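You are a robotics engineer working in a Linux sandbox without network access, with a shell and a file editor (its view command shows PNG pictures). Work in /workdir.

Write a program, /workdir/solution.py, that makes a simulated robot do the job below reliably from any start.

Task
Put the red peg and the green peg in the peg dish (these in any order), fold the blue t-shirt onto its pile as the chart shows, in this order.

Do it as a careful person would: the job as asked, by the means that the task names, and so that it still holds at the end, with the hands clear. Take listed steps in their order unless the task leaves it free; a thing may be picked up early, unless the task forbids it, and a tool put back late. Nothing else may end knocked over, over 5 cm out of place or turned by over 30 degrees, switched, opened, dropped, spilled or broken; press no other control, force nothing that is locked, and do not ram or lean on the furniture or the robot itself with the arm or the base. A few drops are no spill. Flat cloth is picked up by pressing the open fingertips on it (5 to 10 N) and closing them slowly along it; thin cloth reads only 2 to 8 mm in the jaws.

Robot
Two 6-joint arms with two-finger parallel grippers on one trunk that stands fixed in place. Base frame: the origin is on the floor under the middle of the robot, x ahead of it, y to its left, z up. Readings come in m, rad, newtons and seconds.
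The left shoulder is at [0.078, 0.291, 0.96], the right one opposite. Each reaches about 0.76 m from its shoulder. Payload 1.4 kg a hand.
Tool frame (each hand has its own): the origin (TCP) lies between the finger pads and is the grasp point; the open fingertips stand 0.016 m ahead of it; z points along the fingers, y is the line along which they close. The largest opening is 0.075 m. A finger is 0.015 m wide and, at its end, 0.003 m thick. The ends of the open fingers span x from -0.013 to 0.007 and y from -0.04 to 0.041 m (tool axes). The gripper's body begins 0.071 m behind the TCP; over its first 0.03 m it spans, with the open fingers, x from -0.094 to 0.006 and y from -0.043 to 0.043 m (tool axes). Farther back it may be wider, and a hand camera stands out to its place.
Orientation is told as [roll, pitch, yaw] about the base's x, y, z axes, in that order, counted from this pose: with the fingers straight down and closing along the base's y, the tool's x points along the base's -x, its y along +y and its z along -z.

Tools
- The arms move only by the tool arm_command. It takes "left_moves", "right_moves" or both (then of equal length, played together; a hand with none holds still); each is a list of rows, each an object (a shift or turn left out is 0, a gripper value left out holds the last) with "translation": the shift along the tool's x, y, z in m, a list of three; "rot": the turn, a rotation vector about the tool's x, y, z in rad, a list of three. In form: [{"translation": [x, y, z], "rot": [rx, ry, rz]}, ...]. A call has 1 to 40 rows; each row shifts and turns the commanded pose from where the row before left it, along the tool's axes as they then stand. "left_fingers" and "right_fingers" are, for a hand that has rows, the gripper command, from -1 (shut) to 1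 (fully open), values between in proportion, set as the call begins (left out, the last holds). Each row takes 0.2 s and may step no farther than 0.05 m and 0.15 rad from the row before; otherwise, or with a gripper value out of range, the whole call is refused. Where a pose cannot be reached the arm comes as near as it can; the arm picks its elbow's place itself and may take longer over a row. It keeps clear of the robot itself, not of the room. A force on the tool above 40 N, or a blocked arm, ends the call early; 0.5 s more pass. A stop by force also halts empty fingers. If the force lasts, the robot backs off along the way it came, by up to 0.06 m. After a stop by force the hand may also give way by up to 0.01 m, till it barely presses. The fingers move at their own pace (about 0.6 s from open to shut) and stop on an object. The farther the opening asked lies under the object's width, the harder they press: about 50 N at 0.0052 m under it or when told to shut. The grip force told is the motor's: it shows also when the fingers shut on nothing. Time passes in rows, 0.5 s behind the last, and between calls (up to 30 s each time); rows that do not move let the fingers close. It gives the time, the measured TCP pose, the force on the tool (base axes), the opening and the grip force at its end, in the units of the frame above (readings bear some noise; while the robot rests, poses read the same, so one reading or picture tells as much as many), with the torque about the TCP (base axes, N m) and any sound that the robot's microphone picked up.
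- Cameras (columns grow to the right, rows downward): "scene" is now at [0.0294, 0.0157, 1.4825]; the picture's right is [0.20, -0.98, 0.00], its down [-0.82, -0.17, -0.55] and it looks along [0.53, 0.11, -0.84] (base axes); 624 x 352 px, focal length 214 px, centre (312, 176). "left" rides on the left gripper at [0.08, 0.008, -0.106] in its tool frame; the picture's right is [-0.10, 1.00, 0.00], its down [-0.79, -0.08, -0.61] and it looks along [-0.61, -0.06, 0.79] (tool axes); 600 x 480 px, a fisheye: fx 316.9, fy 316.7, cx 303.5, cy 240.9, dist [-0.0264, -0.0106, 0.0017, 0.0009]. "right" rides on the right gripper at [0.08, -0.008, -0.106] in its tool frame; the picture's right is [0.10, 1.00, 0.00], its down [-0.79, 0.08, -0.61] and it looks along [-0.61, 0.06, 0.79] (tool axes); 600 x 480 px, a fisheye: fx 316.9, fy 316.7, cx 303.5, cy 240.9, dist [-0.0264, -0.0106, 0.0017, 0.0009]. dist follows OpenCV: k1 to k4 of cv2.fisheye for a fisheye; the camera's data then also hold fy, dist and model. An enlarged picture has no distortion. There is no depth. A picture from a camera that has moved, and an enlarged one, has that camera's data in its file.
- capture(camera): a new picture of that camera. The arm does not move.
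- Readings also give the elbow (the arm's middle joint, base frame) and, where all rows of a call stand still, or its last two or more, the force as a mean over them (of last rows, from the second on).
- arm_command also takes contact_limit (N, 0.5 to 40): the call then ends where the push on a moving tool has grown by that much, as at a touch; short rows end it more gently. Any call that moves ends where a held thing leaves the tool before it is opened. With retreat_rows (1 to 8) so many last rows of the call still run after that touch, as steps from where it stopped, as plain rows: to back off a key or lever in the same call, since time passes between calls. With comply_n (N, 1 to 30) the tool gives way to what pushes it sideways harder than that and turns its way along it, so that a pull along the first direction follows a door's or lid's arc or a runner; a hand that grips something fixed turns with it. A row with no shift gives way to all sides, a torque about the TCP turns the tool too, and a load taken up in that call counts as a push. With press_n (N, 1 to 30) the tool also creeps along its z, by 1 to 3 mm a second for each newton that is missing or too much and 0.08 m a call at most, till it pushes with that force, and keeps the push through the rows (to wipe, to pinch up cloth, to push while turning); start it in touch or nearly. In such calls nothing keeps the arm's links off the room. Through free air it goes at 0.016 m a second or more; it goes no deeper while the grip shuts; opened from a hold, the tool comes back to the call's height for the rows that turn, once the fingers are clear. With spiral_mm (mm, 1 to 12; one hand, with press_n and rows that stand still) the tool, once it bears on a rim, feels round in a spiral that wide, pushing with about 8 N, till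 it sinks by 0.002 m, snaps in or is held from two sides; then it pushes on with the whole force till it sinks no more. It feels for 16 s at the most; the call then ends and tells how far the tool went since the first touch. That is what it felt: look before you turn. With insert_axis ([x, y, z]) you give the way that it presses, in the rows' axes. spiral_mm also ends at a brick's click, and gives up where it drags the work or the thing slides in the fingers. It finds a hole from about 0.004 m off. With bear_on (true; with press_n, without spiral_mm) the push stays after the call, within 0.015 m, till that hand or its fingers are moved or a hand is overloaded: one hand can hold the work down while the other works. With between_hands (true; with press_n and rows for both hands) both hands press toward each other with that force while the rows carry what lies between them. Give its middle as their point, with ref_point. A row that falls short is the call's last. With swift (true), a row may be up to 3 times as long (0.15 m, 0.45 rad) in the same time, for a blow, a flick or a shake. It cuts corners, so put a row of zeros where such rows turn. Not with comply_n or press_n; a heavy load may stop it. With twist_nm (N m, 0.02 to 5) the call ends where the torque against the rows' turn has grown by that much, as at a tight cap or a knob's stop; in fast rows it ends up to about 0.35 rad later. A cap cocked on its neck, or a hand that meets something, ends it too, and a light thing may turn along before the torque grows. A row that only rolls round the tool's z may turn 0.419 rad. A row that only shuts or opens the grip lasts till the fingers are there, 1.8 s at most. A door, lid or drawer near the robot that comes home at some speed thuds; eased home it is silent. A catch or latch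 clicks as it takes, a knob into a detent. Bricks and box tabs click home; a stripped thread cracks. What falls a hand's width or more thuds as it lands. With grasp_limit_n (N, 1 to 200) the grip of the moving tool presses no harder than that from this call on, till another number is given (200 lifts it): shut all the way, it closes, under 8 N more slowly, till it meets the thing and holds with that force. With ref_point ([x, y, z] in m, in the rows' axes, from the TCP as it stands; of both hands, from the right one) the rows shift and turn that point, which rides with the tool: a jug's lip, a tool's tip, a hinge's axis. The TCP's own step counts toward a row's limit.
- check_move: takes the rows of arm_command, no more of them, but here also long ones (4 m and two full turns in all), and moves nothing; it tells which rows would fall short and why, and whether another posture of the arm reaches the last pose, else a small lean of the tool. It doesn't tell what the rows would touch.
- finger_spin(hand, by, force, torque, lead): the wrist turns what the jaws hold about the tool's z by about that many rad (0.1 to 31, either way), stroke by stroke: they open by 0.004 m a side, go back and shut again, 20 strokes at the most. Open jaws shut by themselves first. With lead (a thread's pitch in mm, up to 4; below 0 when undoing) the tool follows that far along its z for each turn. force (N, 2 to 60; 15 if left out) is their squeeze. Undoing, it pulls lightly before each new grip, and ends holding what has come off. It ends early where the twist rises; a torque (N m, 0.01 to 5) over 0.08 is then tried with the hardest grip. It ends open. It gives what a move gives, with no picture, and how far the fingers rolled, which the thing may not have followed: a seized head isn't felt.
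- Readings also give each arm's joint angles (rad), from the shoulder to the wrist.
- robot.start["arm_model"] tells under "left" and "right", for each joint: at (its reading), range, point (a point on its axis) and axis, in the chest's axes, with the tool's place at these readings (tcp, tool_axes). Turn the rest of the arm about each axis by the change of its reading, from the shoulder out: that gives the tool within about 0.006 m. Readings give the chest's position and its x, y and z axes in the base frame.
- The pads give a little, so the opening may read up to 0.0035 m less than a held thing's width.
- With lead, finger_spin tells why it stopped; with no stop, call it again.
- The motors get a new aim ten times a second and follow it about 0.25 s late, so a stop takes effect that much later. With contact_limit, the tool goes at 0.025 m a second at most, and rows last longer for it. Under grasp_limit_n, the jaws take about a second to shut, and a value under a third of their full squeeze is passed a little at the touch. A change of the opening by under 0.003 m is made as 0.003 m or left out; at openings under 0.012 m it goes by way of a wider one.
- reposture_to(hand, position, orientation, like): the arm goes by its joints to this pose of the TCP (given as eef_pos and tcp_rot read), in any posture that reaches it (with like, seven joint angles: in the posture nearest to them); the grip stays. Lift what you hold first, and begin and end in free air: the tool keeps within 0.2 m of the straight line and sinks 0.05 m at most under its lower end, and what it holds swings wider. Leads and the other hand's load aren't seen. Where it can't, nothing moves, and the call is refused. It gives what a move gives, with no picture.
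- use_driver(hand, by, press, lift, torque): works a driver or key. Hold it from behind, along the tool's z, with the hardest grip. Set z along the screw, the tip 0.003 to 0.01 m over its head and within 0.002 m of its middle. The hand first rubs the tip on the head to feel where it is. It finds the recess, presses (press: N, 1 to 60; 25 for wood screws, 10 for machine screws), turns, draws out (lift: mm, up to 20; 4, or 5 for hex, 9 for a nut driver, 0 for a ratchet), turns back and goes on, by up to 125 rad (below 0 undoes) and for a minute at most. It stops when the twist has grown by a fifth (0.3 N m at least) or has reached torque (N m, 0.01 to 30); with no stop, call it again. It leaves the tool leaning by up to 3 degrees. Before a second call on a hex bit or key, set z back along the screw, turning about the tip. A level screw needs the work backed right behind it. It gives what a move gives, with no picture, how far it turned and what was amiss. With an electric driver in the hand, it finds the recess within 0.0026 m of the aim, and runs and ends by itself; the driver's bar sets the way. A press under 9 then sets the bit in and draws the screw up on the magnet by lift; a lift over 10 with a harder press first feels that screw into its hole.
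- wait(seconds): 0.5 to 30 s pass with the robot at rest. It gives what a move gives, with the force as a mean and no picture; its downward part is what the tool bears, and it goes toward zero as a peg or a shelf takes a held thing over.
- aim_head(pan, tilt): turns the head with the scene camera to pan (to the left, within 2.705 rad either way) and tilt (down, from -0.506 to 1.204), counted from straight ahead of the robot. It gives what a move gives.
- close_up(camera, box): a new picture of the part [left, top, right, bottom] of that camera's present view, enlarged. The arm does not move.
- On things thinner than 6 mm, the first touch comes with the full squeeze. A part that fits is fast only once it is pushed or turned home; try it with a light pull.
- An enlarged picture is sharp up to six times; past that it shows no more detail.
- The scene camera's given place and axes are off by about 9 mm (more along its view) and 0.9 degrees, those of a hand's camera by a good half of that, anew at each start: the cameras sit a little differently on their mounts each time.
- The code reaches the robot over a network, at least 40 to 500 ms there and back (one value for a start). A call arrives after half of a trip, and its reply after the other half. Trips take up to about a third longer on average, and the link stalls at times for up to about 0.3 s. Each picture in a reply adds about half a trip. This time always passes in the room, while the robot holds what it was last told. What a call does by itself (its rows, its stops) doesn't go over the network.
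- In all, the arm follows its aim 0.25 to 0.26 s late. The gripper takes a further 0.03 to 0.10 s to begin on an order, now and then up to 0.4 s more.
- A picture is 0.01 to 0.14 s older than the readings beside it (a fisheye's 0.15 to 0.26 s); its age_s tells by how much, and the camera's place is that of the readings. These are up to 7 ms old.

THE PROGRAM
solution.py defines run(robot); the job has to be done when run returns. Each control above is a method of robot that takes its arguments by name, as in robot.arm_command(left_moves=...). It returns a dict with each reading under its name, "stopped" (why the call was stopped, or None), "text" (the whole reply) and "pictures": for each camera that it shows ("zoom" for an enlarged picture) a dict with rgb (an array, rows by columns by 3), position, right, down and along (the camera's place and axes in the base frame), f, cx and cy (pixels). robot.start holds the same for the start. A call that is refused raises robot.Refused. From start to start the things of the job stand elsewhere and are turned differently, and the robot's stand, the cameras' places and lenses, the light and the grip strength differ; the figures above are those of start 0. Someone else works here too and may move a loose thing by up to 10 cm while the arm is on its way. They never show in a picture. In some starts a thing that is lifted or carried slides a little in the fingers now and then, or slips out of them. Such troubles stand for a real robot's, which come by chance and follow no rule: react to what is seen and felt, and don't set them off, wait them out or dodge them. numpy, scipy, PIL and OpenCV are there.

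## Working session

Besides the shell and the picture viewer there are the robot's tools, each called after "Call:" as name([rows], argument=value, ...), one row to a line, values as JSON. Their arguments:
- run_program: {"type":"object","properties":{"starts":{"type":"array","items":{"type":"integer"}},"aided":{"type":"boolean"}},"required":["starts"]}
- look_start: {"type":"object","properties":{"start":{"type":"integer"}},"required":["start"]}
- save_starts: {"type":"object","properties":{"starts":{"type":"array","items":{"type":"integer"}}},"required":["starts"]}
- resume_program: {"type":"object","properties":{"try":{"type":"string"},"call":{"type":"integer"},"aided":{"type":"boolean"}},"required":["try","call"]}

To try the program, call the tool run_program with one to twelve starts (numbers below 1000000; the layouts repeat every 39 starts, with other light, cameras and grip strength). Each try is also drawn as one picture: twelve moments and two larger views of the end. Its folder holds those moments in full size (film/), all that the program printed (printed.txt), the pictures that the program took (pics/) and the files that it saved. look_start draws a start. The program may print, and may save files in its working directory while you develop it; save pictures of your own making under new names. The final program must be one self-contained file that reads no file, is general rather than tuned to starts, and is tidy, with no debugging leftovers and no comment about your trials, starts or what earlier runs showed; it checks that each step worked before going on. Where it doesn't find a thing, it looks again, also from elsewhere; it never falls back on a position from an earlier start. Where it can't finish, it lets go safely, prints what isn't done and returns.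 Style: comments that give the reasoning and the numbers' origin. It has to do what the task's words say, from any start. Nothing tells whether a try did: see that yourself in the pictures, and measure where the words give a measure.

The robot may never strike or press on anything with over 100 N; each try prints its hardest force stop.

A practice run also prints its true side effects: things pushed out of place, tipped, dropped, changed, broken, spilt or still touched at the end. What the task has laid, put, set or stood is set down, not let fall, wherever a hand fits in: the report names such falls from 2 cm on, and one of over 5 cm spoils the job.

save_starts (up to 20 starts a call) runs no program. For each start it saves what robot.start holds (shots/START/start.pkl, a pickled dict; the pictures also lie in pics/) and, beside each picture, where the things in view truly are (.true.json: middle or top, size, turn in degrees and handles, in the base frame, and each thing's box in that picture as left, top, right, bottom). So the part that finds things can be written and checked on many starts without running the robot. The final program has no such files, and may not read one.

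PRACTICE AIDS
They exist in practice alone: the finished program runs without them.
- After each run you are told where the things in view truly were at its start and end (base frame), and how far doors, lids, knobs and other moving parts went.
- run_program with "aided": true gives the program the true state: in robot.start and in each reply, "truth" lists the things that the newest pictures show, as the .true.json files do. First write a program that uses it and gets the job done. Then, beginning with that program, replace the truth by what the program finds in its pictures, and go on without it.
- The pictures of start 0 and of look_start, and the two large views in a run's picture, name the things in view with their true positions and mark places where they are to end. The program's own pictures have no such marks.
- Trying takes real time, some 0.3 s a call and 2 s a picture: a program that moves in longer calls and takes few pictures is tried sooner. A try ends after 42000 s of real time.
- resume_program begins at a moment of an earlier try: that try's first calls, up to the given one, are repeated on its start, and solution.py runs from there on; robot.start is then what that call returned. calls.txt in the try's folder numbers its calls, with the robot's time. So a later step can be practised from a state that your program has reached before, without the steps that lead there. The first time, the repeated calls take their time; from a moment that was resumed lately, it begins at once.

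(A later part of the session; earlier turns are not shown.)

```bash
cd /workdir; cat p/a_head.py p/b_kin.py p/c_plan.py
```

```text
"""Put two pegs in their dish, then fold a crumpled t-shirt onto its pile."""
import contextlib
import itertools

import cv2
import numpy as np
from scipy import ndimage
from scipy.spatial.transform import Rotation

TABLE = 0.74                       # height of the table top, m
UP = np.array([0.0, 0.0, 1.0])
HANDS = ('left', 'right')
LEFT, RIGHT = 0, 1


class Trouble(Exception):
    """A step that could not be done."""


def length(v):
    return np.sqrt(np.einsum('...i,...i', v, v))


def unit(v):
    return v / (length(v)[..., None] + 1e-12)


def heading(angle):
    return np.stack([np.cos(angle), np.sin(angle)], -1)


def bearing(v):
    return np.arctan2(v[..., 1], v[..., 0])


def across(v):
    """The level vector v turned a quarter to the left."""
    return np.stack([-v[..., 1], v[..., 0]], -1)


def wrap(angle, period=2 * np.pi):
    return (angle + period / 2) % period - period / 2


def at_height(xy, z):
    xy = np.asarray(xy)[..., :2]
    return np.concatenate([xy, np.broadcast_to(z, xy.shape[:-1])[..., None]], -1)


# ---------------------------------------------------------------- kinematics
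# The lengths and ranges are those of robot.start["arm_model"], in closed form: a waist,
# three parallel pitch joints, a sideways lean and a roll whose axis misses the TCP.
SIDE = np.array([1.0, -1.0])
WAIST = np.array([[0.06, 0.3, 0.96], [0.06, -0.3, 0.96]])
SHOULDER, UPPER_ARM, FOREARM, WRIST, ELBOW_ZERO = 0.02, 0.264, 0.2523, 0.0739, 0.2401
WRIST_TO_TCP = np.array([0.044, 0.0, 0.1664])
# The ranges less 0.06 rad for corrections; the elbow also stays 0.3 rad short of straight.
JOINT_MIN = np.array([-2.52, -1.47, ELBOW_ZERO + 0.3, -1.47, 0.1, -2.0])
JOINT_MAX = np.array([2.95, 2.0, 2.99, 1.47, 3.04, 2.0])
STIFFNESS = np.array([80.0, 80.0, 80.0, 10.0, 10.0, 10.0])    # N m/rad, torque over lag
DOWN = np.diag([-1.0, 1.0, -1.0])                              # tool axes at roll = pitch = yaw = 0
TIP = 0.016                                                    # fingertips ahead of the TCP
FULL_OPENING = 0.075
# Balls (x, y, z, radius in tool axes) that cover fingers, body, wrist and hand camera.
TOOL_BALLS = np.array(
    [[0, 0, 0, 0.014], [-0.008, 0, -0.025, 0.025], [-0.025, 0, -0.05, 0.035]]
    + [[x, y, -0.085, 0.022] for x in (-0.078, -0.044, -0.01) for y in (-0.028, 0.028)]
    + [[-0.044, 0, -0.125, 0.034], [-0.044, 0, -0.166, 0.038],
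       [0.08, 0, -0.106, 0.018], [0.035, 0, -0.12, 0.018]])
FOREARM_BALLS = np.linspace(0, 1, 5)[:, None]
RADII = np.r_[TOOL_BALLS[:, 3], np.full(len(FOREARM_BALLS), 0.04)]


def forward(hand, q):
    """TCP, tool axes and ball centres for joint angles; hand may be an array of hands."""
    side = SIDE[hand][..., None]
    waist, shoulder, elbow, pitch, lean, roll = np.moveaxis(q, -1, 0)[..., None]
    out = at_height(heading(-(side * waist)[..., 0]), 0.0)

    def link(angle):
        return np.sin(angle) * out + np.cos(angle) * UP

    pitch, lean, roll = shoulder + elbow + pitch, side * (lean - np.pi / 2), -side * roll
    first = WAIST[hand] + SHOULDER * out + UPPER_ARM * link(shoulder)
    forearm = FOREARM * link(shoulder + elbow - ELBOW_ZERO)
    ahead, aside, back = link(pitch), at_height(across(out), 0.0), link(pitch + np.pi / 2)
    z = np.cos(lean) * ahead + np.sin(lean) * aside
    y = np.cos(lean) * aside - np.sin(lean) * ahead
    axes = np.stack([np.cos(roll) * back + np.sin(roll) * y,
                     np.cos(roll) * y - np.sin(roll) * back, z], -1)
    tcp = first + forearm + WRIST * ahead + axes @ WRIST_TO_TCP
    balls = np.concatenate([tcp[..., None, :] + TOOL_BALLS[:, :3] @ np.swapaxes(axes, -1, -2),
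                            first[..., None, :] + FOREARM_BALLS * forearm[..., None, :]], -2)
    return tcp, axes, balls


def inverse(hand, tcp, axes):
    """Joint angles for tool poses; a pose beyond reach gives a straight elbow."""
    side, wrist = SIDE[hand], tcp - axes @ WRIST_TO_TCP - WAIST[hand]
    azimuth, x, z = bearing(wrist), axes[..., 0], axes[..., 2]
    out = at_height(heading(azimuth), 0.0)
    pitch = wrap(np.arctan2(np.sum(z * out, -1), z[..., 2]) - 2.0) + 2.0
    lean = np.arcsin(np.clip(np.sum(z * np.cross(UP, out), -1), -1, 1))
    back = np.cos(pitch)[..., None] * out - np.sin(pitch)[..., None] * UP
    roll = np.arctan2(np.sum(x * np.cross(z, back), -1), np.sum(x * back, -1))
    far = length(wrist[..., :2]) - SHOULDER - WRIST * np.sin(pitch)
    high = wrist[..., 2] - WRIST * np.cos(pitch)
    bend = np.arccos(np.clip((far ** 2 + high ** 2 - UPPER_ARM ** 2 - FOREARM ** 2)
                             / (2 * UPPER_ARM * FOREARM), -1, 1))
    shoulder = np.arctan2(far, high) - np.arctan2(FOREARM * np.sin(bend),
                                                  UPPER_ARM + FOREARM * np.cos(bend))
    elbow = bend + ELBOW_ZERO
    return np.stack([-side * azimuth, shoulder, elbow, pitch - shoulder - elbow,
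                     np.pi / 2 + side * lean, -side * roll], -1)


def tool_axes(yaw, tilt):
    """Fingers down, closing across the direction yaw, their tips tilted toward it."""
    yaw, tilt = np.broadcast_arrays(yaw, tilt)
    toward = at_height(heading(yaw), 0.0)
    y = np.cross(UP, toward)
    z = np.sin(tilt)[..., None] * toward - np.cos(tilt)[..., None] * UP
    return np.stack([np.cross(y, z), y, z], -1)


def pressing(hand, q, force):
    """The joint command that makes the soft arm at q push straight down with that force."""
    probes = forward(hand, q + 1e-4 * np.vstack([np.zeros(6), np.eye(6)]))[0][:, 2]
    return q - force * (probes[1:] - probes[0]) / 1e-4 / STIFFNESS


# ---------------------------------------------------------------- maps and motion planning
CELL = 0.002                                     # side of a map cell, m
MAP_ORIGIN, MAP_SHAPE = np.array([-0.1, -0.9]), (550, 900)     # rows along x, columns along y
MAP_POINTS = MAP_ORIGIN + CELL * np.stack(np.indices(MAP_SHAPE), -1)
# The trunk's shoulder plate, with the 0.017 m that the robot itself keeps from it.
PLATE = np.array([[-0.3, -0.427, 0.853], [0.174, 0.427, 0.912]])
MARGIN = 0.012                                   # covers the arms' lag and reading errors
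# The robot keeps its arms apart as if the balls were this much larger, the wrist's most of all.
WIDE_RADII = RADII + np.r_[np.full(10, 0.008), 0.035, 0.008, 0.008, np.full(len(FOREARM_BALLS), 0.02)]
BOTH = np.array([LEFT, RIGHT])


def sample(field, xy):
    cells = np.moveaxis((np.asarray(xy)[..., :2] - MAP_ORIGIN) / CELL, -1, 0)
    flat = ndimage.map_coordinates(field, cells.reshape(2, -1), float, order=1, mode='nearest')
    return flat.reshape(cells.shape[1:])


def distance_to(mask):
    """Distance of each map cell from a region, below zero inside it."""
    outside, inside = (cv2.distanceTransform(m.astype(np.uint8), cv2.DIST_L2, 5)
                       for m in (mask == 0, mask != 0))
    return np.clip((outside - inside) * CELL, -1, 1)


def box_distance(excess):
    return length(np.maximum(excess, 0)) + np.minimum(excess.max(-1), 0)


class Room:
    """What the arms keep clear of: table, trunk, and named blocks that stand on the table."""

    def __init__(self):
        self.blocks = {}

    def put(self, name, mask, top):
        self.blocks[name] = (distance_to(mask), top)

    def clearance(self, balls):
        """Free space round each ball; the two finger balls may touch the table."""
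        free = box_distance(np.abs(balls - PLATE.mean(0)) - np.ptp(PLATE, axis=0) / 2)
        free[..., 2:] = np.minimum(free[..., 2:], balls[..., 2:, 2] - TABLE)
        for field, top in self.blocks.values():
            excess = np.stack([sample(field, balls), balls[..., 2] - top], -1)
            free = np.minimum(free, box_distance(excess))
        return free - RADII


def arm_gaps(a, b):
    """Free space between each ball of one arm and each of the other."""
    square = (np.sum(a * a, -1)[..., :, None] + np.sum(b * b, -1)[..., None, :]
              - 2 * a @ np.swapaxes(b, -1, -2))
    return np.sqrt(np.maximum(square, 0)) - WIDE_RADII[:, None] - WIDE_RADII


def refine(room, path, fixed, points, axes, pull, twist):
    """Bend a joint path (steps, hands, joints) toward wanted TCPs and axes (Gauss-Newton).

    pull and twist weigh the points and axes; what is marked fixed stays. The weights put
    joint ranges and clearance first, then the points, the axes and smoothness. Returns the
    path and its worst fault in metres: a point missed, or a ball far inside the margin.
    """
    steps = len(path)
    loose = np.repeat(~fixed.ravel(), 6)
    change = np.diff(np.eye(steps), axis=0)
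    smooth = np.kron(0.03 ** 2 * change.T @ change, np.diag([1, 1, 1, 0.4, 0.4, 0.3] * 2))
    probes = 1e-4 * np.vstack([np.zeros(12), np.eye(12)]).reshape(13, 1, 2, 6)

    def errors(q):
        tcp, now, balls = forward(BOTH, q)
        gaps = arm_gaps(balls[..., 0, :, :], balls[..., 1, :, :])
        free = np.minimum(room.clearance(balls), np.stack([gaps.min(-1), gaps.min(-2)], -2))
        turn = (now - axes) * twist[..., None, None]
        return np.concatenate([pull[..., None] * (tcp - points), 2 * np.minimum(free - MARGIN, 0),
                               turn[..., 1], turn[..., 2],
                               2 * (q - np.clip(q, JOINT_MIN, JOINT_MAX))], -1)

    def cost(q):
        return np.sum(errors(q) ** 2) + q.ravel() @ smooth @ q.ravel()

    worst, damping = cost(path), 1e-3
    for _ in range(30):
        error = errors(path + probes).reshape(13, steps, -1)
        slope = np.moveaxis(error[1:] - error[0], 0, 1) / 1e-4
        normal = smooth.copy()
        for k, block in enumerate(slope @ np.swapaxes(slope, 1, 2)):
            normal[12 * k:12 * k + 12, 12 * k:12 * k + 12] += block
        descent = -(slope @ error[0][..., None]).ravel() - smooth @ path.ravel()
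        normal, before = normal[np.ix_(loose, loose)], worst
        for _ in range(7):
            trial = path.copy()
            trial.reshape(-1)[loose] += np.linalg.solve(normal + damping * np.eye(len(normal)),
                                                        descent[loose])
            if (value := cost(trial)) < worst:
                path, worst, damping = trial, value, damping / 4
                break
            damping = damping * 6 + 1e-5
        if before - worst < 0.003 * before:
            break
    path = np.where(fixed[..., None], path, np.clip(path, JOINT_MIN - 0.02, JOINT_MAX + 0.02))
    error = errors(path)
    fault = np.maximum(length(error[..., :3]) * (pull >= 1),
                       -error[..., 3:3 + len(RADII)].min(-1) / 2)
    return path, np.max(fault * ~fixed)


def plan_transit(room, start, goals, height=TABLE + 0.13):
    """A path to joint goals {hand: q} that climbs steeply and crosses above the heap."""
    end = np.array([goals.get(hand, start[hand]) for hand in BOTH])
    share = 0.5 - 0.5 * np.cos(np.linspace(0, np.pi, 14))
    path = start + share[:, None, None] * (end - start)
    points, axes, _ = forward(BOTH, path)
    ramps = [points[k, :, 2] + 3 * length((points - points[k])[..., :2]) for k in (0, -1)]
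    points[..., 2] = np.maximum(points[..., 2], np.minimum(height, np.minimum(*ramps)))
    fixed = np.tile([hand not in goals for hand in BOTH], (len(path), 1))
    fixed[[0, -1]] = True
    weights = np.ones(fixed.shape)
    return refine(room, path, fixed, points, axes, 0.2 * weights, 0.01 * weights)


def plan_carry(room, start, tracks, turns=None, twist=0.012):
    """A path on which TCPs follow {hand: points} and keep their axes, or take on {hand: axes}."""
    steps = 1 + len(next(iter(tracks.values())))
    path = np.tile(start, (steps, 1, 1))
    points, axes, _ = forward(BOTH, path)
    fixed = np.ones((steps, 2), bool)
    for hand, track in tracks.items():
        points[1:, hand], fixed[1:, hand] = track, False
    for hand, end in (turns or {}).items():
        if end.ndim == 2:
            turn = Rotation.from_matrix(end @ axes[0, hand].T).as_rotvec()
            end = Rotation.from_rotvec(np.linspace(0 * turn, turn, steps)[1:]).as_matrix() @ axes[0, hand]
        axes[1:, hand] = end
    weights = np.ones(fixed.shape)
    return refine(room, path, fixed, points, axes, weights, twist * weights)


def grips(room, hand, point, closing, slack, max_tilt, spin=0.0, lean=0.0):
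    """Poses with both fingertips level at a point, best first: their costs and joints.

    closing is the wanted direction of the jaws' travel, and slack how far it may be off;
    spin is how far the last joint will have to turn afterwards, and lean lowers the
    finger that is on the side toward which closing points.
    """
    off, flip, tilt = (a.ravel() for a in np.meshgrid(
        np.linspace(-1, 1, 15), (-0.5 * np.pi, 0.5 * np.pi), np.linspace(-1, 1, 13) * max_tilt))
    axes = tool_axes(closing + off * slack + flip, tilt)
    axes = Rotation.from_rotvec(lean * at_height(across(heading(closing)), 0.0)).as_matrix() @ axes
    tcp = point - TIP * axes[..., 2] + 0.007 * np.abs(np.sin(tilt))[:, None] * UP
    q = inverse(hand, np.stack([tcp, tcp + 0.04 * UP]), axes)
    spare = np.minimum(q - JOINT_MIN, JOINT_MAX - q).min((0, 2))
    free = room.clearance(forward(hand, q[0])[2]).min(-1)
    roll = np.maximum(np.abs(q[0, :, 5]), np.abs(q[0, :, 5] + spin))
    cost = (0.5 * off ** 2 + 4 * tilt ** 2 + 0.05 * roll ** 2 + 3 * np.maximum(roll - JOINT_MAX[5], 0)
            + 2 * np.maximum(0.15 - spare, 0) + 30 * np.maximum(2 * MARGIN - free, 0))
    order = [k for k in np.argsort(cost) if spare[k] > 0 and free[k] > MARGIN / 2]
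    return cost[order], q[0, order]


def best_pair(left, right):
    """The cheapest two grips, one of each hand, that keep the arms apart: cost and joints."""
    if not (len(left[0]) and len(right[0])):
        return np.inf, None
    (cost_l, q_l), (cost_r, q_r) = ([a[::len(a) // 50 + 1] for a in g] for g in (left, right))
    gap = arm_gaps(forward(LEFT, q_l)[2][:, None], forward(RIGHT, q_r)[2]).min((-1, -2))
    cost = np.where(gap > 0, cost_l[:, None] + cost_r + 20 * np.maximum(0.03 - gap, 0), np.inf)
    i, j = np.unravel_index(np.argmin(cost), cost.shape)
    return cost[i, j], {LEFT: q_l[i], RIGHT: q_r[j]}
```

```bash
cd /workdir; cat p/d_see.py p/e_arms.py
```

```text
# ---------------------------------------------------------------- seeing
class View:
    """One picture: its geometry, and the colour classes of its pixels."""

    def __init__(self, picture):
        self.rgb = np.asarray(picture['rgb'])
        self.position = np.array(picture['position'], float)
        self.axes = np.array([picture[k] for k in ('right', 'down', 'along')], float)
        self.focal = np.array([picture['f'], picture.get('fy', picture['f'])])
        self.centre = np.array([picture['cx'], picture['cy']])
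        self.fisheye = picture['dist'] if picture.get('model') == 'fisheye' else None
        # Logarithms of colour ratios do not change with shade; the 6 calms dark pixels.
        red, green, blue = np.moveaxis(
            np.log(cv2.GaussianBlur(self.rgb.astype(np.float32), (0, 0), 0.7) + 6), -1, 0)
        r, b = red - green, blue - green
        self.warmth, self.light = r - b, np.maximum(np.maximum(red, green), blue)
        self.vivid = np.abs(r)
        # Wood reads r = 0 to 0.2 and b = -0.1 to -0.4; each limit is about half way to a thing.
        lit = self.light > np.log(30)
        self.red = lit & (r + 0.5 * b > 0.25) & (r > 0.35)
        self.green = lit & (r < -0.12) & (b < -0.2) & (r + b < -0.5)
        self.yellow = lit & (b < -0.9) & (np.abs(r - 0.1) < 0.3)
        self.blue = lit & (b - r > 0.42) & (b > 0.08)
        # The printed sun is paler than the dish, but has blue all round it.
        within_blue = ndimage.binary_fill_holes(ndimage.binary_dilation(self.blue, iterations=2))
        self.sun = within_blue & (b < -0.55) & (np.abs(r - 0.1) < 0.3)

    def _radius(self, angle):
        if self.fisheye is None:
            return np.tan(np.minimum(angle, 1.5))
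        return angle * np.polyval(np.r_[self.fisheye[::-1], 1], angle ** 2)

    def pixels(self, points):
        local = (points - self.position) @ self.axes.T
        off_axis = length(local[..., :2]) + 1e-9
        scale = self._radius(np.arctan2(off_axis, local[..., 2])) / off_axis
        return self.centre + self.focal * local[..., :2] * scale[..., None]

    def rays(self, pixels):
        offset = (np.asarray(pixels, float) - self.centre) / self.focal
        table = np.linspace(0, 1.4, 400)
        angle = np.interp(length(offset), self._radius(table), table)
        return at_height(unit(offset) * np.sin(angle)[..., None], np.cos(angle)) @ self.axes

    def cast(self, pixels, z):
        """Where the pixels' rays meet the level z."""
        rays = self.rays(pixels)
        return (self.position + rays * (z - self.position[2]) / np.minimum(rays[..., 2:], -0.02))[..., :2]

    def on_level(self, z, *images, points=MAP_POINTS):
        """Pixel images laid out as maps, as if all they show lay at the level z."""
        where = np.clip(self.pixels(at_height(points, z)), -9, 9999).astype(np.float32)
        maps = [cv2.remap(image.astype(np.float32), where, None, cv2.INTER_LINEAR) for image in images]
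        return [m > 0.5 if image.dtype == bool else m for m, image in zip(maps, images)]


def disc(radius):
    return cv2.getStructuringElement(cv2.MORPH_ELLIPSE, (2 * round(radius / CELL) + 1,) * 2)


def grown(mask, by):
    """A map region grown by some metres, or shrunk if they are below zero."""
    return (cv2.dilate if by > 0 else cv2.erode)(mask.astype(np.uint8), disc(abs(by))) > 0


def area(mask):
    return np.count_nonzero(mask) * CELL ** 2


def parts(mask, least):
    """The connected parts of a map region that cover at least some square metres, largest first."""
    _, labels, facts, _ = cv2.connectedComponentsWithStats(mask.astype(np.uint8))
    sizes = facts[1:, cv2.CC_STAT_AREA] * CELL ** 2
    return [labels == k + 1 for k in np.argsort(-sizes) if sizes[k] >= least]


def outline(mask):
    """The outer border of a region's largest part, anticlockwise, in metres."""
    borders = cv2.findContours(mask.astype(np.uint8), cv2.RETR_EXTERNAL, cv2.CHAIN_APPROX_NONE)[0]
    return MAP_ORIGIN + CELL * max(borders, key=cv2.contourArea)[:, 0, ::-1]


def polygon(corners):
    cells = np.round(16 * (np.asarray(corners) - MAP_ORIGIN) / CELL).astype(np.int32)
    return cv2.fillPoly(np.zeros(MAP_SHAPE, np.uint8), [cells[:, ::-1]], 1, shift=4) > 0


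def hull(mask):
    return polygon(cv2.convexHull(MAP_POINTS[mask].astype(np.float32))[:, 0])


def rectangle(mask):
    """Middle, size (short, long) and direction of the long side of the least box round a region."""
    middle, size, degrees = cv2.minAreaRect(MAP_POINTS[mask].astype(np.float32))
    return np.array(middle), np.sort(size), np.radians(degrees + 90 * (size[0] < size[1]))


def box_of(mask, up):
    """Middle, direction, width and length of a boxy region that lies within 0.35 rad of a direction.

    The outermost 2 % at each side do not count, so that a small tip does not move the box.
    """
    ups = heading(bearing(up) + np.linspace(-0.35, 0.35, 71))
    axes = np.stack([across(ups), ups], 1)
    low, high = np.percentile(axes @ MAP_POINTS[mask].T, [2, 98], axis=-1)
    best = np.argmin(ndimage.uniform_filter1d(np.prod(high - low, -1), 7))
    return (low + high)[best] / 2 @ axes[best], ups[best], *(high - low)[best] / 0.96


def straight_side(mask, outward):
    """A point on the longest straight piece of a region's border that faces about outward,
    that piece's own normal, and its length."""
    border = outline(mask)
    normals = -across(unit(np.roll(border, -5, 0) - np.roll(border, 5, 0)))
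    border = border[(normals @ outward > 0.85) & ((border - MAP_POINTS[mask].mean(0)) @ outward > 0)]
    if len(border) < 10:
        return MAP_POINTS[mask].mean(0), outward, 0.0
    reach = heading(bearing(outward) + np.linspace(-0.3, 0.3, 41)) @ border.T
    on_line = (np.abs(reach[:, ::3, None] - reach[:, None]) < 0.004).reshape(-1, len(border))
    points = border[on_line[np.argmax(on_line.sum(1))]]
    normal = np.linalg.eigh(np.cov(points.T))[1][:, 0]
    normal *= np.sign(normal @ outward)
    return points.mean(0) + CELL / 2 * normal, normal, len(points) * CELL


def cloth_map(view, z=TABLE):
    """Map of the blue cloth, with its print: all that is less warm than wood between blue."""
    blue, warmth, light = view.on_level(z, view.blue, view.warmth, view.light)
    blue = grown(grown(blue, -0.002), 0.002)
    closed = grown(grown(blue, 0.016), -0.016)
    ring = grown(closed, 0.03) & ~closed & (light > np.log(90))
    if not ring.any():
        return blue
    pale = (warmth < np.median(warmth[ring]) - 0.2) & (light > np.log(90))
    return ndimage.binary_fill_holes(blue | closed & pale)


def find_front(view, things):
    """Map of how far each cell lies behind the table's front edge.

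    The edge is the longest straight step from dim to bright that has all things behind it.
    If none shows, the table reaches under the trunk.
    """
    light = cv2.GaussianBlur(view.on_level(TABLE, view.light)[0], (0, 0), 2)
    seen = ~grown((light < np.log(85)) | things, 0.014) & (length(MAP_POINTS - [0.3, 0]) < 0.65)
    slope = np.stack(np.gradient(light), -1)
    seen &= length(slope) > 0.008
    points, slope, held = MAP_POINTS[seen], unit(slope[seen]), MAP_POINTS[things][::20]
    best = (0.3 * 0.004 / CELL ** 2, heading(0.0), 0.1)      # an edge shows for 0.3 m at least
    for inward in heading(np.radians(np.arange(-70, 70, 0.5))):
        along = slope @ inward
        votes, steps = np.histogram(points @ inward, 200, (-0.2, 0.6),
                                    weights=np.sign(along) * (np.abs(along) > 0.95))
        votes = np.convolve(votes, [0.25, 0.5, 0.25], 'same') * (steps[1:] < np.min(held @ inward) + 0.02)
        if votes.max() > best[0]:
            best = (votes.max(), inward, steps[np.argmax(votes) + 1])
    return MAP_POINTS @ best[1] - best[2]


def find_chart(view, things, depth):
    """Map of the chart, which stands on the table and is less warm in colour than the wood."""
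    warmth, light = (cv2.medianBlur(m, 5) for m in view.on_level(TABLE, view.warmth, view.light))
    ring = grown(things, 0.05) & ~grown(things, 0.025) & (depth > 0.02) & (light > np.log(90))
    pale = ((warmth < np.median(warmth[ring]) - 0.12) & (light > np.median(light[ring]) - 0.3)
            & (np.abs(depth - 0.47) < 0.27) & ~grown(things, 0.01) & (length(MAP_POINTS) < 1.0))
    writing = np.abs(cv2.Laplacian(light, cv2.CV_32F))
    found = parts(grown(grown(pale, 0.008), -0.028), 0.004)
    if not found:
        return np.zeros(MAP_SHAPE, bool)
    return hull(grown(max(found, key=lambda part: writing[part].sum()), 0.022))


def find_cloths(view):
    """Maps of the broad blue things within reach, from left to right."""
    blue = cloth_map(view) & (length(MAP_POINTS - [0.1, 0]) < 0.85)
    cores = parts(grown(blue, -0.024), 0.0005)
    found = [grown(core, 0.04) & blue for core in cores if length(MAP_POINTS[core].mean(0)) < 0.85]
    return sorted(found, key=lambda part: -MAP_POINTS[part][:, 1].mean())


def find_dish(view):
    """Map of the yellow dish at the height of its rim, or None."""
    yellow = grown(grown(view.on_level(TABLE + 0.025, view.yellow)[0], 0.006), -0.006)
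    found = parts(yellow & (length(MAP_POINTS) < 1.0), 0.006)
    return hull(found[0]) if found else None


# ---------------------------------------------------------------- the robot
# Each joint trails its command by LAG_BIAS +- LAG_FRICTION (rad), by the way it last turned.
LAG_BIAS = np.array([0.0, 0.003, -0.005, 0.004, -0.001, 0.0])
LAG_FRICTION = np.array([0.004, 0.012, 0.011, 0.008, 0.006, 0.006])
PARK = np.array([inverse(hand, np.array([0.16, 0.47 * SIDE[hand], 1.04]),
                         tool_axes(1.05 * SIDE[hand], 0.2)) for hand in BOTH])


class Body:
    """Arms and cameras: plays joint paths as rows, and takes pictures."""

    def __init__(self, robot):
        self.robot, self.reading, self.room = robot, robot.start, Room()
        self.aim = self.joints()              # what the arms were last told
        self.mounts = ([], [])                # measured errors of the hand cameras' places
        self.offsets = ([np.zeros(2)], [np.zeros(2)])   # where a hand found things, less where the head did
        self.pinched = [DOWN, DOWN]           # tool axes in which the held cloth lies untwisted
        for hand in BOTH:
            self._correct_mount(hand, View(robot.start['pictures'][HANDS[hand]]))

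    def pose(self, hand):
        turn = Rotation.from_euler('xyz', self.reading[HANDS[hand] + '_tcp_rot'])
        return np.array(self.reading[HANDS[hand] + '_eef_pos']), turn.as_matrix() @ DOWN

    def joints(self):
        return np.array([inverse(hand, *self.pose(hand)) for hand in BOTH])

    def tip(self, hand):
        tcp, axes = self.pose(hand)
        return tcp + TIP * axes[:, 2]

    def opening(self, hand):
        return self.reading[HANDS[hand] + '_gripper_width']

    def force(self, hand):
        return np.array(self.reading[HANDS[hand] + '_contact_force'])

    def _send(self, path, hands, opening, **options):
        call = {}
        for hand in hands:
            tcp, axes, _ = forward(hand, np.vstack([self.aim[hand], path[:, hand]]))
            back = np.swapaxes(axes[:-1], 1, 2)
            shifts = (back @ np.diff(tcp, axis=0)[..., None])[..., 0]
            turns = Rotation.from_matrix(back @ axes[1:]).as_rotvec()
            call[HANDS[hand] + '_moves'] = [{'translation': shift, 'rot': turn} for shift, turn
                                            in zip(shifts.tolist(), turns.tolist())]
            if opening is not None:
                call[HANDS[hand] + '_fingers'] = float(2 * opening / FULL_OPENING - 1)
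        self.reading = self.robot.arm_command(**call, **options)
        # After a stop the robot counts on from where the arms are.
        done = not self.reading['stopped']
        self.aim[hands] = (path[-1] if done else self.joints())[hands]
        for hand in [hand for hand in hands if f'{HANDS[hand]} hand out of reach' in self.reading['text']]:
            self._settle(hand)
            done = False
        return done

    def _settle(self, hand):
        """Make the present pose the commanded one, which is unknown after rows that fell short."""
        self.aim[hand], name = self.joints()[hand], HANDS[hand]
        with contextlib.suppress(self.robot.Refused):
            self.reading = self.robot.reposture_to(hand=name, position=self.reading[name + '_eef_pos'],
                                                   orientation=self.reading[name + '_tcp_rot'])

    def play(self, path, hands, speed=0.24, opening=None, **options):
        """Follow a joint path from where the arms are, at one speed or one for each of its legs.

        False if a stop ended it.
        """
        hands, path = list(hands), np.array(path)
        path[1:] += LAG_BIAS + LAG_FRICTION * np.tanh(np.diff(path, axis=0) / 0.008)
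        path[0] = self.aim
        knots = np.arange(len(path))
        fine = np.linspace(0, knots[-1], 8 * knots[-1] + 1)

        def along(where):
            return np.apply_along_axis(lambda q: np.interp(where, knots, q), 0, path)

        tcp, axes, _ = forward(np.array(hands), along(fine)[:, hands])
        # A row lasts 0.2 s, and may shift 0.05 m and turn 0.15 rad, or three times that if swift.
        swift = np.max(speed) > 0.245
        shift = length(np.diff(tcp, axis=0)) / (0.2 * np.repeat(speed * np.ones(knots[-1]), 8)[:, None])
        turn = length(np.diff(axes, axis=0).reshape(len(fine) - 1, -1, 9)) / np.sqrt(2)
        rows = np.r_[0, np.cumsum(np.maximum(shift, turn / (0.3 if swift else 0.14)).max(1) + 1e-6)]
        path = along(np.interp(np.linspace(0, rows[-1], int(rows[-1]) + 2)[1:], rows, fine))
        if swift:
            options['swift'] = True
        return all(self._send(path[k:k + 40], hands, opening, **options)
                   for k in range(0, len(path), 40))

    def fingers(self, hands, opening, **options):
        """Open or shut the jaws. Rows that creep by a hair take less time than one that stands still."""
        self._send(self.aim + 0.0004 * np.array([1, -1, 0])[:, None, None], list(hands), opening, **options)

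    def lead(self, tracks, twist=0.1, turns=None, **options):
        """Lead the TCPs through {hand: points}; twist tells how firmly they keep their axes."""
        path, fault = plan_carry(self.room, self.joints(), tracks, turns, twist)
        note('lead fault', fault)  #dev
        return self.play(path, tracks, **options)

    def press(self, targets, force, opening=None):
        """Bring the TCPs down to {hand: point} and push on what is there with about that force.

        The soft arm is commanded past the point; where the surface proves to be lower than
        reckoned, the force falls short and the push is renewed from where the hand has got to.
        """
        tracks = {hand: point + np.outer([0.025, 0.012, 0], UP) for hand, point in targets.items()}
        path, fault = plan_carry(self.room, self.joints(), tracks, twist=0.1)
        note('press fault', fault)  #dev
        hands, speed = list(targets), [0.2, 0.1, 0.04, 0.05]        # a faster touch is a knock
        for _ in range(3):
            pushed = [pressing(hand, path[-1, hand], force) for hand in BOTH]
            self.play([*path, pushed], hands, speed, opening)
            hands = [hand for hand in hands if not 0.75 * force < self.force(hand)[2] < force + 6]
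            if not hands:
                break
            path, speed = self.joints()[None], 0.05

    def transit(self, goals, speed=0.45, **options):
        """Go to joint goals {hand: q} through free air."""
        path, fault = plan_transit(self.room, self.joints(), goals)
        note('transit fault', fault)  #dev
        if fault > 2 * MARGIN:
            raise Trouble('no free way for the arms')
        return self.play(path, goals, speed, **options)

    def park(self, hands=BOTH, **options):
        """Take the hands out of the scene camera's view."""
        away = {hand: PARK[hand] for hand in hands if np.abs(self.aim[hand] - PARK[hand]).max() > 0.1}
        if away:
            self.transit(away, **options)

    def scene(self, region=None):
        """A picture from the head, enlarged to some points on the table if they are given."""
        if region is None:
            self.wide = View(self.robot.capture(camera='scene')['pictures']['scene'])
            return self.wide
        pixels, size = self.wide.pixels(at_height(region, TABLE)), self.wide.rgb.shape[1::-1]
        box = np.clip([pixels.min(0), pixels.max(0)], 0, size).astype(int)
        return View(self.robot.close_up(camera='scene', box=box.ravel().tolist())['pictures']['zoom'])

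    def hand_view(self, hand):
        """A picture from a hand, in which places compare well with that hand's readings."""
        picture = self.robot.capture(camera=HANDS[hand])['pictures'][HANDS[hand]]
        return self._correct_mount(hand, View(picture))

    def _correct_mount(self, hand, view):
        """Shift the camera so that it sees the two fingertips where they are."""
        tcp, axes = self.pose(hand)
        dark = (view.light < np.log(75)) & ~view.blue
        labels = cv2.connectedComponents(cv2.medianBlur(dark.astype(np.uint8), 5))[1]
        column, row = view.pixels(tcp - 0.08 * axes[:, 2]).astype(int)
        gripper = dark & (labels == np.bincount(labels[row - 30:row, column - 40:column + 40].ravel(),
                                                dark[row - 30:row, column - 40:column + 40].ravel()).argmax())
        view.hidden = cv2.dilate((gripper | (view.light < np.log(16))).astype(np.uint8), np.ones((9, 9))) > 0
        half = self.opening(hand) / 2 + 0.0015
        tips = tcp + np.array([[0.005, -half, TIP], [0.005, half, TIP]]) @ axes.T
        expected, seen = view.pixels(tips), []
        for column, row in expected.astype(int):
            rows, columns = np.nonzero(gripper[row - 45:row + 40, column - 35:column + 35])
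            if len(rows) and 0 < rows.min() and np.count_nonzero(rows < rows.min() + 8) < 90:
                seen.append([column - 35 + columns[rows < rows.min() + 3].mean(), row - 45 + rows.min()])
        if half > 0.018 and len(seen) == 2 and length(np.diff(seen - expected, axis=0)[0]) < 16:
            rays = view.rays(seen)
            off_ray = np.eye(3) - rays[:, :, None] * rays[:, None, :]
            self.mounts[hand].append(axes.T @ np.linalg.solve(
                off_ray.sum(0) + 0.02 * np.eye(3), np.einsum('kij,kj', off_ray, tips - view.position)))
            note('mount', hand, self.mounts[hand][-1] * 1000)  #dev
        if self.mounts[hand]:
            view.position += axes @ np.median(self.mounts[hand], 0)
        return view


def shifted(hand, q, by):
    """The joints for the pose of q moved by a vector."""
    tcp, axes, _ = forward(hand, q)
    return inverse(hand, tcp + by, axes)
```

```bash
cd /workdir; cat p/f_pegs.py p/f_push.py p/g_cloth.py e4.py
```

```text
# ---------------------------------------------------------------- the table and the pegs
PEG_HEIGHT, DISH_FLOOR, DISH_RIM, PILE_TOP = 0.016, TABLE + 0.004, TABLE + 0.03, TABLE + 0.042


class Table:
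    """Where things are, as the head camera last saw them with the arms parked."""

    def __init__(self, body):
        self.body = body
        body.park()
        body.robot.aim_head(pan=0.0, tilt=1.0)
        self.depth = self.chart = self.pile = None
        self.survey()

    def survey(self):
        self.body.park()
        view = self.view = self.body.scene()
        cloths, self.dish = find_cloths(view), find_dish(view)
        if not cloths or self.dish is None:
            raise Trouble('the shirt or the dish is not in sight')
        room, things = self.body.room, np.any(cloths + [self.dish], 0)
        if self.depth is None:
            self.depth = find_front(view, things)
            self.chart = find_chart(view, things, self.depth)
            room.put('chart', self.chart, TABLE + 0.27)
        self.shirt = cloths[0]
        self.pile = hull(cloths[-1]) if len(cloths) > 1 else np.zeros(MAP_SHAPE, bool)
        room.put('pile', self.pile, PILE_TOP)
        room.put('dish', self.dish & ~grown(self.dish, -0.006), DISH_RIM)

    def free_ground(self):
        """Map of the distance to the nearest thing or edge."""
        return np.minimum(distance_to(self.shirt | self.pile | self.dish | self.chart), self.depth)


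def find_peg(view, colour, allowed):
    """Middle and direction of the peg of that colour within a map region, or None."""
    mask, vivid, light = view.on_level(TABLE + PEG_HEIGHT / 2, getattr(view, colour), view.vivid, view.light)
    found = parts(grown(grown(mask & allowed, 0.006), -0.006), 0.0003)
    for part in sorted(found, key=lambda part: -np.percentile(vivid[part], 90)):
        middle, size, _ = rectangle(part)
        on_table = np.percentile(light[grown(part, 0.03) & ~part], 75) > np.log(120)
        if size[0] < 0.045 and size[1] < 0.11 and on_table:
            return middle, bearing(np.linalg.eigh(np.cov(MAP_POINTS[part].T))[1][:, 1])
    return None


def peg_route(room, peg, goals, max_tilt):
    """The best hand, and its grips on a peg and at one of some goals (point, direction, slack).

    Both grips have nearly the same tilt, so that the peg comes down level.
    """
    best = (np.inf, None)
    for hand in BOTH:
        cost, q = grips(room, hand, at_height(peg[0], TABLE), peg[1] + np.pi / 2, 0.25, max_tilt)
        for point, direction, slack in goals if len(q) else []:
            cost_to, q_to = grips(room, hand, point, direction + np.pi / 2, slack, max_tilt)
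            tilt, tilt_to = (forward(hand, a)[1][:, 2, 0] for a in (q, q_to))
            total = cost[:, None] + cost_to + np.where(np.abs(tilt[:, None] - tilt_to) < 0.14, 0, np.inf)
            if total.size and total.min() < best[0]:
                i, j = np.unravel_index(np.argmin(total), total.shape)
                best = (total.min(), (hand, q[i], q_to[j]))
    return best[1]


def peg_goals(table, colour):
    """Places for a peg in the dish, and free spots on the way there for a change of hands."""
    middle, _, turn = rectangle(table.dish)
    other = find_peg(table.view, 'green' if colour == 'red' else 'red', grown(table.dish, -0.01))
    # The pegs lie side by side, 0.022 m to either side of the dish's middle.
    ways = turn + np.pi / 2 * np.arange(4)
    if other is not None:
        ways = [min(other[1] + np.pi * np.arange(2),
                    key=lambda way: across(heading(way)) @ (other[0] - middle))]
    free = MAP_POINTS[(table.free_ground() > 0.06) & (MAP_POINTS[..., 0] > 0.24)][::41]
    spots = free[np.argsort(length(free - [0.3, 0.05]))[:40:4]]
    return ([(at_height(middle + 0.022 * across(heading(way)), DISH_FLOOR), way, 0.5) for way in ways],
            [(at_height(spot, TABLE), 0.0, np.pi / 2) for spot in spots])


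def carry_peg(body, table, colour, peg):
    """One try to bring a peg into the dish, or else to where the other hand reaches it."""
    in_dish, on_the_way = peg_goals(table, colour)
    # Look from close by, since the peg may have been moved and the head camera is 0.02 m off.
    for _ in range(3):
        for max_tilt, direct in itertools.product((0.5, 0.75), (True, False)):
            goals = in_dish if direct else [g for g in on_the_way if length(g[0][:2] - peg[0]) > 0.15]
            if route := peg_route(body.room, peg, goals, max_tilt):
                break
        else:
            raise Trouble(f'the {colour} peg is out of reach')
        hand, grip, goal = route
        body.park([1 - hand])
        body.transit({hand: shifted(hand, grip, 0.06 * UP)}, opening=FULL_OPENING)
        planned, peg = peg, find_peg(body.hand_view(hand), colour, length(MAP_POINTS - peg[0]) < 0.15)
        note('peg', colour, planned, 'hand', hand, 'dish', bool(direct), 'seen', peg)  #dev
        if peg is None:
            return
        if length(peg[0] - planned[0]) < 0.025 and abs(wrap(peg[1] - planned[1], np.pi)) < 0.2:
            break
    low = forward(hand, grip)[0] + at_height(peg[0] - planned[0], 0.0)
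    body.press({hand: low}, 5.0, opening=0.042)
    body.fingers([hand], 0.0, grasp_limit_n=25)
    held = 0.008 < body.opening(hand) < 0.024
    if not (body.lead({hand: [low + 0.06 * UP]}, opening=None if held else 0.042) and held
            and body.transit({hand: shifted(hand, goal, 0.06 * UP)}, speed=0.24)):
        return
    low = forward(hand, goal)[0]
    if direct:
        dish = find_dish(body.hand_view(hand))
        note('dish', rectangle(table.dish)[0], dish is not None and rectangle(dish))  #dev
        if dish is not None and rectangle(dish)[1][0] > 0.1:
            low[:2] += rectangle(dish)[0] - rectangle(table.dish)[0]
            body.room.put('dish', dish & ~grown(dish, -0.006), DISH_RIM)
    body.press({hand: low}, 4.0)
    body.fingers([hand], 0.032, grasp_limit_n=200)
    body.lead({hand: [low + 0.06 * UP]})


def put_pegs(body, table):
    for _ in range(10):
        reach = (table.depth > 0) & (length(MAP_POINTS) < 0.9) & ~table.chart & ~table.pile
        pegs = {colour: find_peg(table.view, colour, reach) for colour in ('red', 'green')}
        loose = [colour for colour, peg in pegs.items()
                 if peg is None or sample(distance_to(table.dish), peg[0]) > -0.008]
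        if not loose:
            return
        found = [colour for colour in loose if pegs[colour]]
        if not found:
            raise Trouble(f'the {loose[0]} peg is not in sight')
        carry_peg(body, table, found[0], pegs[found[0]])
        table.survey()
    raise Trouble('the pegs are not in the dish')


# ---------------------------------------------------------------- sliding the pile and the dish
PUSH_GAP = 0.035        # the fingers come down this far from the side, which covers the head camera's error


def push_pose(room, start, inward, shift, turn):
    """The best hand for a push from a point, with its joints there and its opening, or None.

    The fingertips lead, so that they meet only the lowest part of the thing. Two of them far
    apart keep it from turning; where the hand has to lean sideways they are brought together,
    so that the upper one stays within 0.012 m of the lower.
    """
    lead, lean = (a.ravel() for a in np.meshgrid([-0.25, -0.45, -0.65, 0.7, 0.85], np.linspace(-0.75, 0.75, 11)))
    axes = tool_axes(bearing(inward) + np.pi * (lead < 0), lead)
    axes = Rotation.from_rotvec(np.outer(lean, at_height(inward, 0.0))).as_matrix() @ axes
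    opening = np.minimum(FULL_OPENING, 0.012 / (np.abs(np.sin(lean)) + 1e-6))
    tips = at_height(start, TABLE + 0.007) + np.outer(opening / 2 * np.abs(np.sin(lean)), UP)
    ends = np.stack([axes, turned(axes, turn)])
    best = (np.inf, None)
    for hand in BOTH:
        q = inverse(hand, tips + at_height([0 * shift, shift], 0.0)[:, None] - TIP * ends[..., 2], ends)
        spare = np.minimum(q - JOINT_MIN, JOINT_MAX - q).min((0, 2))
        free = room.clearance(forward(hand, q)[2]).min((0, 2))
        cost = np.where((spare > 0.03) & (free > MARGIN / 2), 2 * lean ** 2 + 0.3 * lead ** 2 + np.maximum(0.2 - spare, 0), np.inf)
        if cost.min() < best[0]:
            best = (cost.min(), (hand, q[0, np.argmin(cost)], opening[np.argmin(cost)]))
    return best[1]


def shove(body, name, size, locate, cost):
    """Slide a box on the table, push by push, to where the cost of its middle and angle is least.

    Each push runs through the box's middle, at a slant that friction at the fingers holds.
    """
    side, slant, way, bend = (a.ravel() for a in np.meshgrid(
        np.arange(4), np.linspace(-SLANT, SLANT, 7), np.geomspace(0.01, 0.2, 12), np.linspace(-1, 1, 5)))
    turn = bend * way / 0.3
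    for _ in range(6):
        middle, angle = locate()
        inward, half = heading(angle + side * np.pi / 2), np.array(size)[side % 2] / 2
        ahead = heading(bearing(inward) + slant)
        after = cost(middle + way[:, None] * ahead, angle + turn) + 0.02 * way * (slant ** 2 + bend ** 2)
        block, plan = body.room.blocks.pop(name), None
        for k in np.argsort(after)[:150]:
            if plan or after[k] > cost(middle, angle) - 0.006:
                break
            touch = middle - half[k] / np.cos(slant[k]) * ahead[k]
            shares = np.linspace(0, 1, 5)[:, None]
            track = middle + shares * way[k] * ahead[k] + length(touch - middle) * heading(bearing(touch - middle) + shares[:, 0] * turn[k])
            start = touch - PUSH_GAP * inward[k]
            pose = push_pose(body.room, start, inward[k], track[-1] - start, turn[k])
            plan = pose and (*pose, start, track, turn[k] * shares[:, 0], inward[k])
            if plan: note('push', name, 'side', side[k], 'slant', slant[k], 'way', way[k], 'turn', turn[k], 'expect', middle + way[k] * ahead[k], np.degrees(angle + turn[k]), 'hand', pose[0], 'opening', pose[2])  #dev
        body.room.blocks[name] = block
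        if not plan:
            return cost(middle, angle)
        hand, q, opening, start, track, turns, inward = plan
        body.transit({hand: shifted(hand, q, 0.09 * UP)}, opening=opening)
        del body.room.blocks[name]
        tcp, axes, _ = forward(hand, q)
        back = track[-1] - 0.025 * inward
        tips = at_height([start, start, *(track - 0.005 * inward), back, back], 0.0) - at_height(start, 0.0)
        tips[[0, -1], 2] = 0.04, 0.09
        turns = np.array([turned(axes, a) for a in (0, 0, *turns, turns[-1], turns[-1])])
        track = tcp + TIP * axes[:, 2] + tips - TIP * turns[..., 2]
        body.lead({hand: track[:7]}, turns={hand: turns[:7]}, speed=[0.2, 0.1, 0.06] + [0.1] * 4); peek(body, [hand])
        body.lead({hand: track[7:]}, turns={hand: turns[7:]}, speed=[0.1, 0.2])
        body.room.blocks[name] = block
        body.park()
    return cost(*locate())


# ---------------------------------------------------------------- handling cloth
PINCH_OPENING, PINCH_FORCE = 0.04, 6.0    # the ridge between the jaws is half the opening high
PINCH_TILT = 0.45                         # fingers that lean more slide over the cloth
HOVER = 0.07                              # fingertips pass over any fold at this height
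LONGEST = 0.52                            # the shirt's diagonal: it hangs no lower than this


class Slip(Trouble):
    """The cloth was not caught, or has left the fingers."""


def within(cloth, tip, least=0.022):
    """The point nearest to a tip of the cloth at which both fingertips are on it."""
    inner = MAP_POINTS[grown(cloth, -0.014)]
    gaps = length(inner - tip)
    return inner[np.argmin(np.where(gaps > least, gaps, 1))]


def farthest(cloth, direction):
    """The tip of the cloth that reaches out the most in a direction."""
    border = outline(grown(grown(cloth, -0.006), 0.006))
    reach = border @ direction
    return border[reach > reach.max() - 0.004].mean(0)


def seen_shift(view, cloth, point, guess):
    """How far the cloth round a point lies, in a hand's view, from where a map has it."""
    near = CELL * np.stack(np.mgrid[-32:33, -32:33], -1)
    around = point + guess + CELL * np.stack(np.mgrid[-50:51, -50:51], -1)
    shape = sample(cloth.astype(float), point + near)
    weight = np.exp(-(length(near) / 0.045) ** 2)
    blue = sample(cloth_map(view, TABLE + 0.003).astype(float), around)
    known = view.on_level(TABLE, ~view.hidden, points=around)[0]
    misfit = sum(cv2.matchTemplate(a.astype(np.float32), b.astype(np.float32), cv2.TM_CCORR)
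                 for a, b in ((known * blue, weight * (1 - shape)), (known * (1 - blue), weight * shape)))
    shifts = CELL * np.stack(np.mgrid[-18:19, -18:19], -1)
    misfit = misfit / weight.sum() + 20 * length(shifts) ** 2       # along a straight edge, stay
    note('shift', guess + shifts.reshape(-1, 2)[np.argmin(misfit)], 'misfit', misfit.min())  #dev
    return guess + shifts.reshape(-1, 2)[np.argmin(misfit)]


def pinch(body, cloth, picks, opening=PINCH_OPENING, level=TABLE, spin=(0.0, 0.0), lean=0.0, force=PINCH_FORCE):
    """Pinch the cloth at {hand: (point, direction of the jaws' travel, slack of that)}.

    Returns the points of the map that the hands have truly come to.
    """
    guess = [np.median(offsets, 0) for offsets in body.offsets]
    options = {hand: grips(body.room, hand, at_height(point + guess[hand], level), closing, slack, PINCH_TILT, spin[hand], lean)
               for hand, (point, closing, slack) in picks.items()}
    for hand in set(BOTH) - set(picks):
        options[hand] = (np.zeros(1), body.joints()[hand][None])
    poses = best_pair(options[LEFT], options[RIGHT])[1]
    if poses is None:
        raise Slip('the cloth is out of reach')
    body.transit({hand: shifted(hand, poses[hand], HOVER * UP) for hand in picks}, opening=opening)
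    targets = {}
    for hand, (point, _, _) in picks.items():
        body.offsets[hand].append(seen_shift(body.hand_view(hand), cloth, point, guess[hand]))
        tcp, body.pinched[hand], _ = forward(hand, poses[hand])
        targets[hand] = tcp + at_height(body.offsets[hand][-1] - guess[hand], 0.0)
        note('pinch', hand, point, 'closing', np.degrees(bearing(body.pinched[hand][:, 1])), 'tilt', np.arccos(-body.pinched[hand][2, 2]))  #dev
    body.press(targets, force)
    body.fingers(picks, 0.0)
    peek(body, picks)  #dev
    check_hold(body, picks)
    return {hand: body.tip(hand)[:2] - body.offsets[hand][-1] for hand in picks}


def check_hold(body, hands):
    """Shut jaws read nothing, and one fold of the shirt 0.002 m."""
    if min(body.opening(hand) for hand in hands) < 0.001:
        raise Slip('the cloth is not in the fingers')


def carry(body, tracks, turns=None, speed=0.35, twist=0.012):
    """Lead the held cloth through {hand: points}; the hands tilt as the height requires."""
    steps = len(next(iter(tracks.values())))
    fine = np.linspace(0, steps, 4 * steps + 1)[1:]
    for hand, track in tracks.items():
        knots = np.vstack([body.pose(hand)[0], track])
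        tracks[hand] = np.stack([np.interp(fine, np.arange(steps + 1), a) for a in knots.T], -1)
    body.lead(tracks, twist, turns or {hand: body.pinched[hand] for hand in tracks}, speed=speed)
    check_hold(body, tracks)


def let_go(body, hands, opening=PINCH_OPENING):
    """Open the fingers and draw them out of the ridge."""
    body.fingers(hands, opening)
    body.lead({hand: [body.pose(hand)[0] + 0.05 * UP] for hand in hands})
    peek(body, hands)  #dev


def turned(axes, angle):
    return Rotation.from_rotvec(angle * UP).as_matrix() @ axes


def leaned(axes, way, angle):
    """Tool axes turned so that the wrist moves ahead along a level way, and the fingers trail."""
    return Rotation.from_rotvec(angle * at_height(across(unit(way[:2])), 0.0)).as_matrix() @ axes


def hanging_length(body, table, top):
    """How far the cloth hangs down from a point, as the head sees it."""
    view = body.scene()
    drops = np.arange(0.2, top[2] - TABLE + 0.03, 0.005)
    pixels = view.pixels(top - drops[:, None, None] * UP + np.outer(np.linspace(-0.08, 0.08, 33), view.axes[0]))
    columns, rows = np.moveaxis(np.clip(pixels, 0, np.array(view.blue.shape[::-1]) - 1).astype(int), -1, 0)
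    behind = sample(grown(table.pile, 0.02).astype(float), view.cast(pixels, TABLE)) > 0
    hung = drops[np.any(view.blue[rows, columns] & ~behind, 1)].max(initial=0.2)
    note('hung', hung)  #dev
    return hung


def holding(middle, along, spread, height):
    """Places of the two hands, some way apart along a level line that runs to the left."""
    return {hand: at_height(middle + SIDE[hand] * spread / 2 * along, height) for hand in BOTH}


def hang_out(body, middle, along, height, widest):
    """Lift the shirt by both hands and part them till it is taut. Returns how far apart they are."""
    starts = np.array([body.pose(hand)[0] for hand in BOTH])
    spread = length(starts[LEFT] - starts[RIGHT])
    turn = wrap(bearing(along) - bearing(starts[LEFT] - starts[RIGHT]))
    body.pinched = [turned(axes, turn) for axes in body.pinched]
    goals, lifted = holding(middle, along, spread, height), max(starts[:, 2].max(), TABLE + 0.18)
    carry(body, {hand: [at_height(starts[hand], lifted), goals[hand]] for hand in BOTH}, speed=0.4)
    # Taut cloth holds the soft arms back by nearly half of a step.
    while (spread := length(body.pose(LEFT)[0] - body.pose(RIGHT)[0])) < widest - 0.01:
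        step = min(0.04, widest - spread)
        carry(body, {hand: [goal] for hand, goal in holding(middle, along, spread + step, height).items()})
        gain = length(body.pose(LEFT)[0] - body.pose(RIGHT)[0]) - spread
        note('spread', spread, 'gain', gain, 'of', step)  #dev
        if gain < step - 0.013:
            return spread + gain - 0.015
    return spread
SLANT = 0.5; PEEK = True
def slabs(body, tag):
    note('TRUE', tag, [(t['name'][:6], t['centre'], t.get('turn_deg', t.get('turn'))) for t in body.robot.truth if t['name'] in ('folded blue t-shirt', 'peg dish') and 'centre' in t])
def main(robot):
    body = Body(robot); table = Table(body)
    sun, collar = find_print(body.scene(MAP_POINTS[grown(table.pile, 0.04)][::50]), PILE_TOP - 0.003, grown(table.pile, 0.04)) or (0, heading(-0.8))
    st = dict(up=collar, at=MAP_POINTS[table.pile].mean(0), dish=heading(wrap(rectangle(table.dish)[2], np.pi / 2)))
    def pile():
        view = body.scene(st['at'] + 0.33 * heading(np.arange(8) * np.pi / 4))
        m = min(parts(grown(grown(cloth_map(view, TABLE + 0.025), -0.02), 0.02), 0.01), key=lambda p: length(MAP_POINTS[p].mean(0) - st['at']) + 5 * abs(area(p) - 0.052))
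        st['at'], st['up'], w, l = box_of(m, st['up']); body.room.put('pile', m, PILE_TOP)
        note('pile', st['at'], np.degrees(bearing(st['up'])), w, l); slabs(body, 'pile'); return st['at'], bearing(st['up'])
    def dish():
        m = find_dish(body.scene()); c, st['dish'], w, l = box_of(m, st['dish']); body.room.put('dish', m, DISH_RIM)
        note('dish', c, np.degrees(bearing(st['dish'])), w, l); slabs(body, 'dish'); return c, bearing(st['dish'])
    to = lambda p, a, k=0.1: lambda m, t: length(m - p) + k * np.abs(wrap(t - a))
    home, a = pile(); body.room.put('shirt', table.shirt, TABLE + 0.07)
    for p, t in ((home + [0, -0.12], a), (np.array([max(0.42, home[0] - 0.14), home[1] - 0.01]), 0.15), (home, a)):
        note('GOAL', p, np.degrees(t)); note('left over', shove(body, 'pile', (0.229, 0.189), pile, to(p, t)))
    home, a = dish()
    for p in (home + [0, 0.16], home):
        note('GOAL', p); note('left over', shove(body, 'dish', (0.125, 0.125), dish, to(p, a, 0.03)))
    note('ALL DONE')
```

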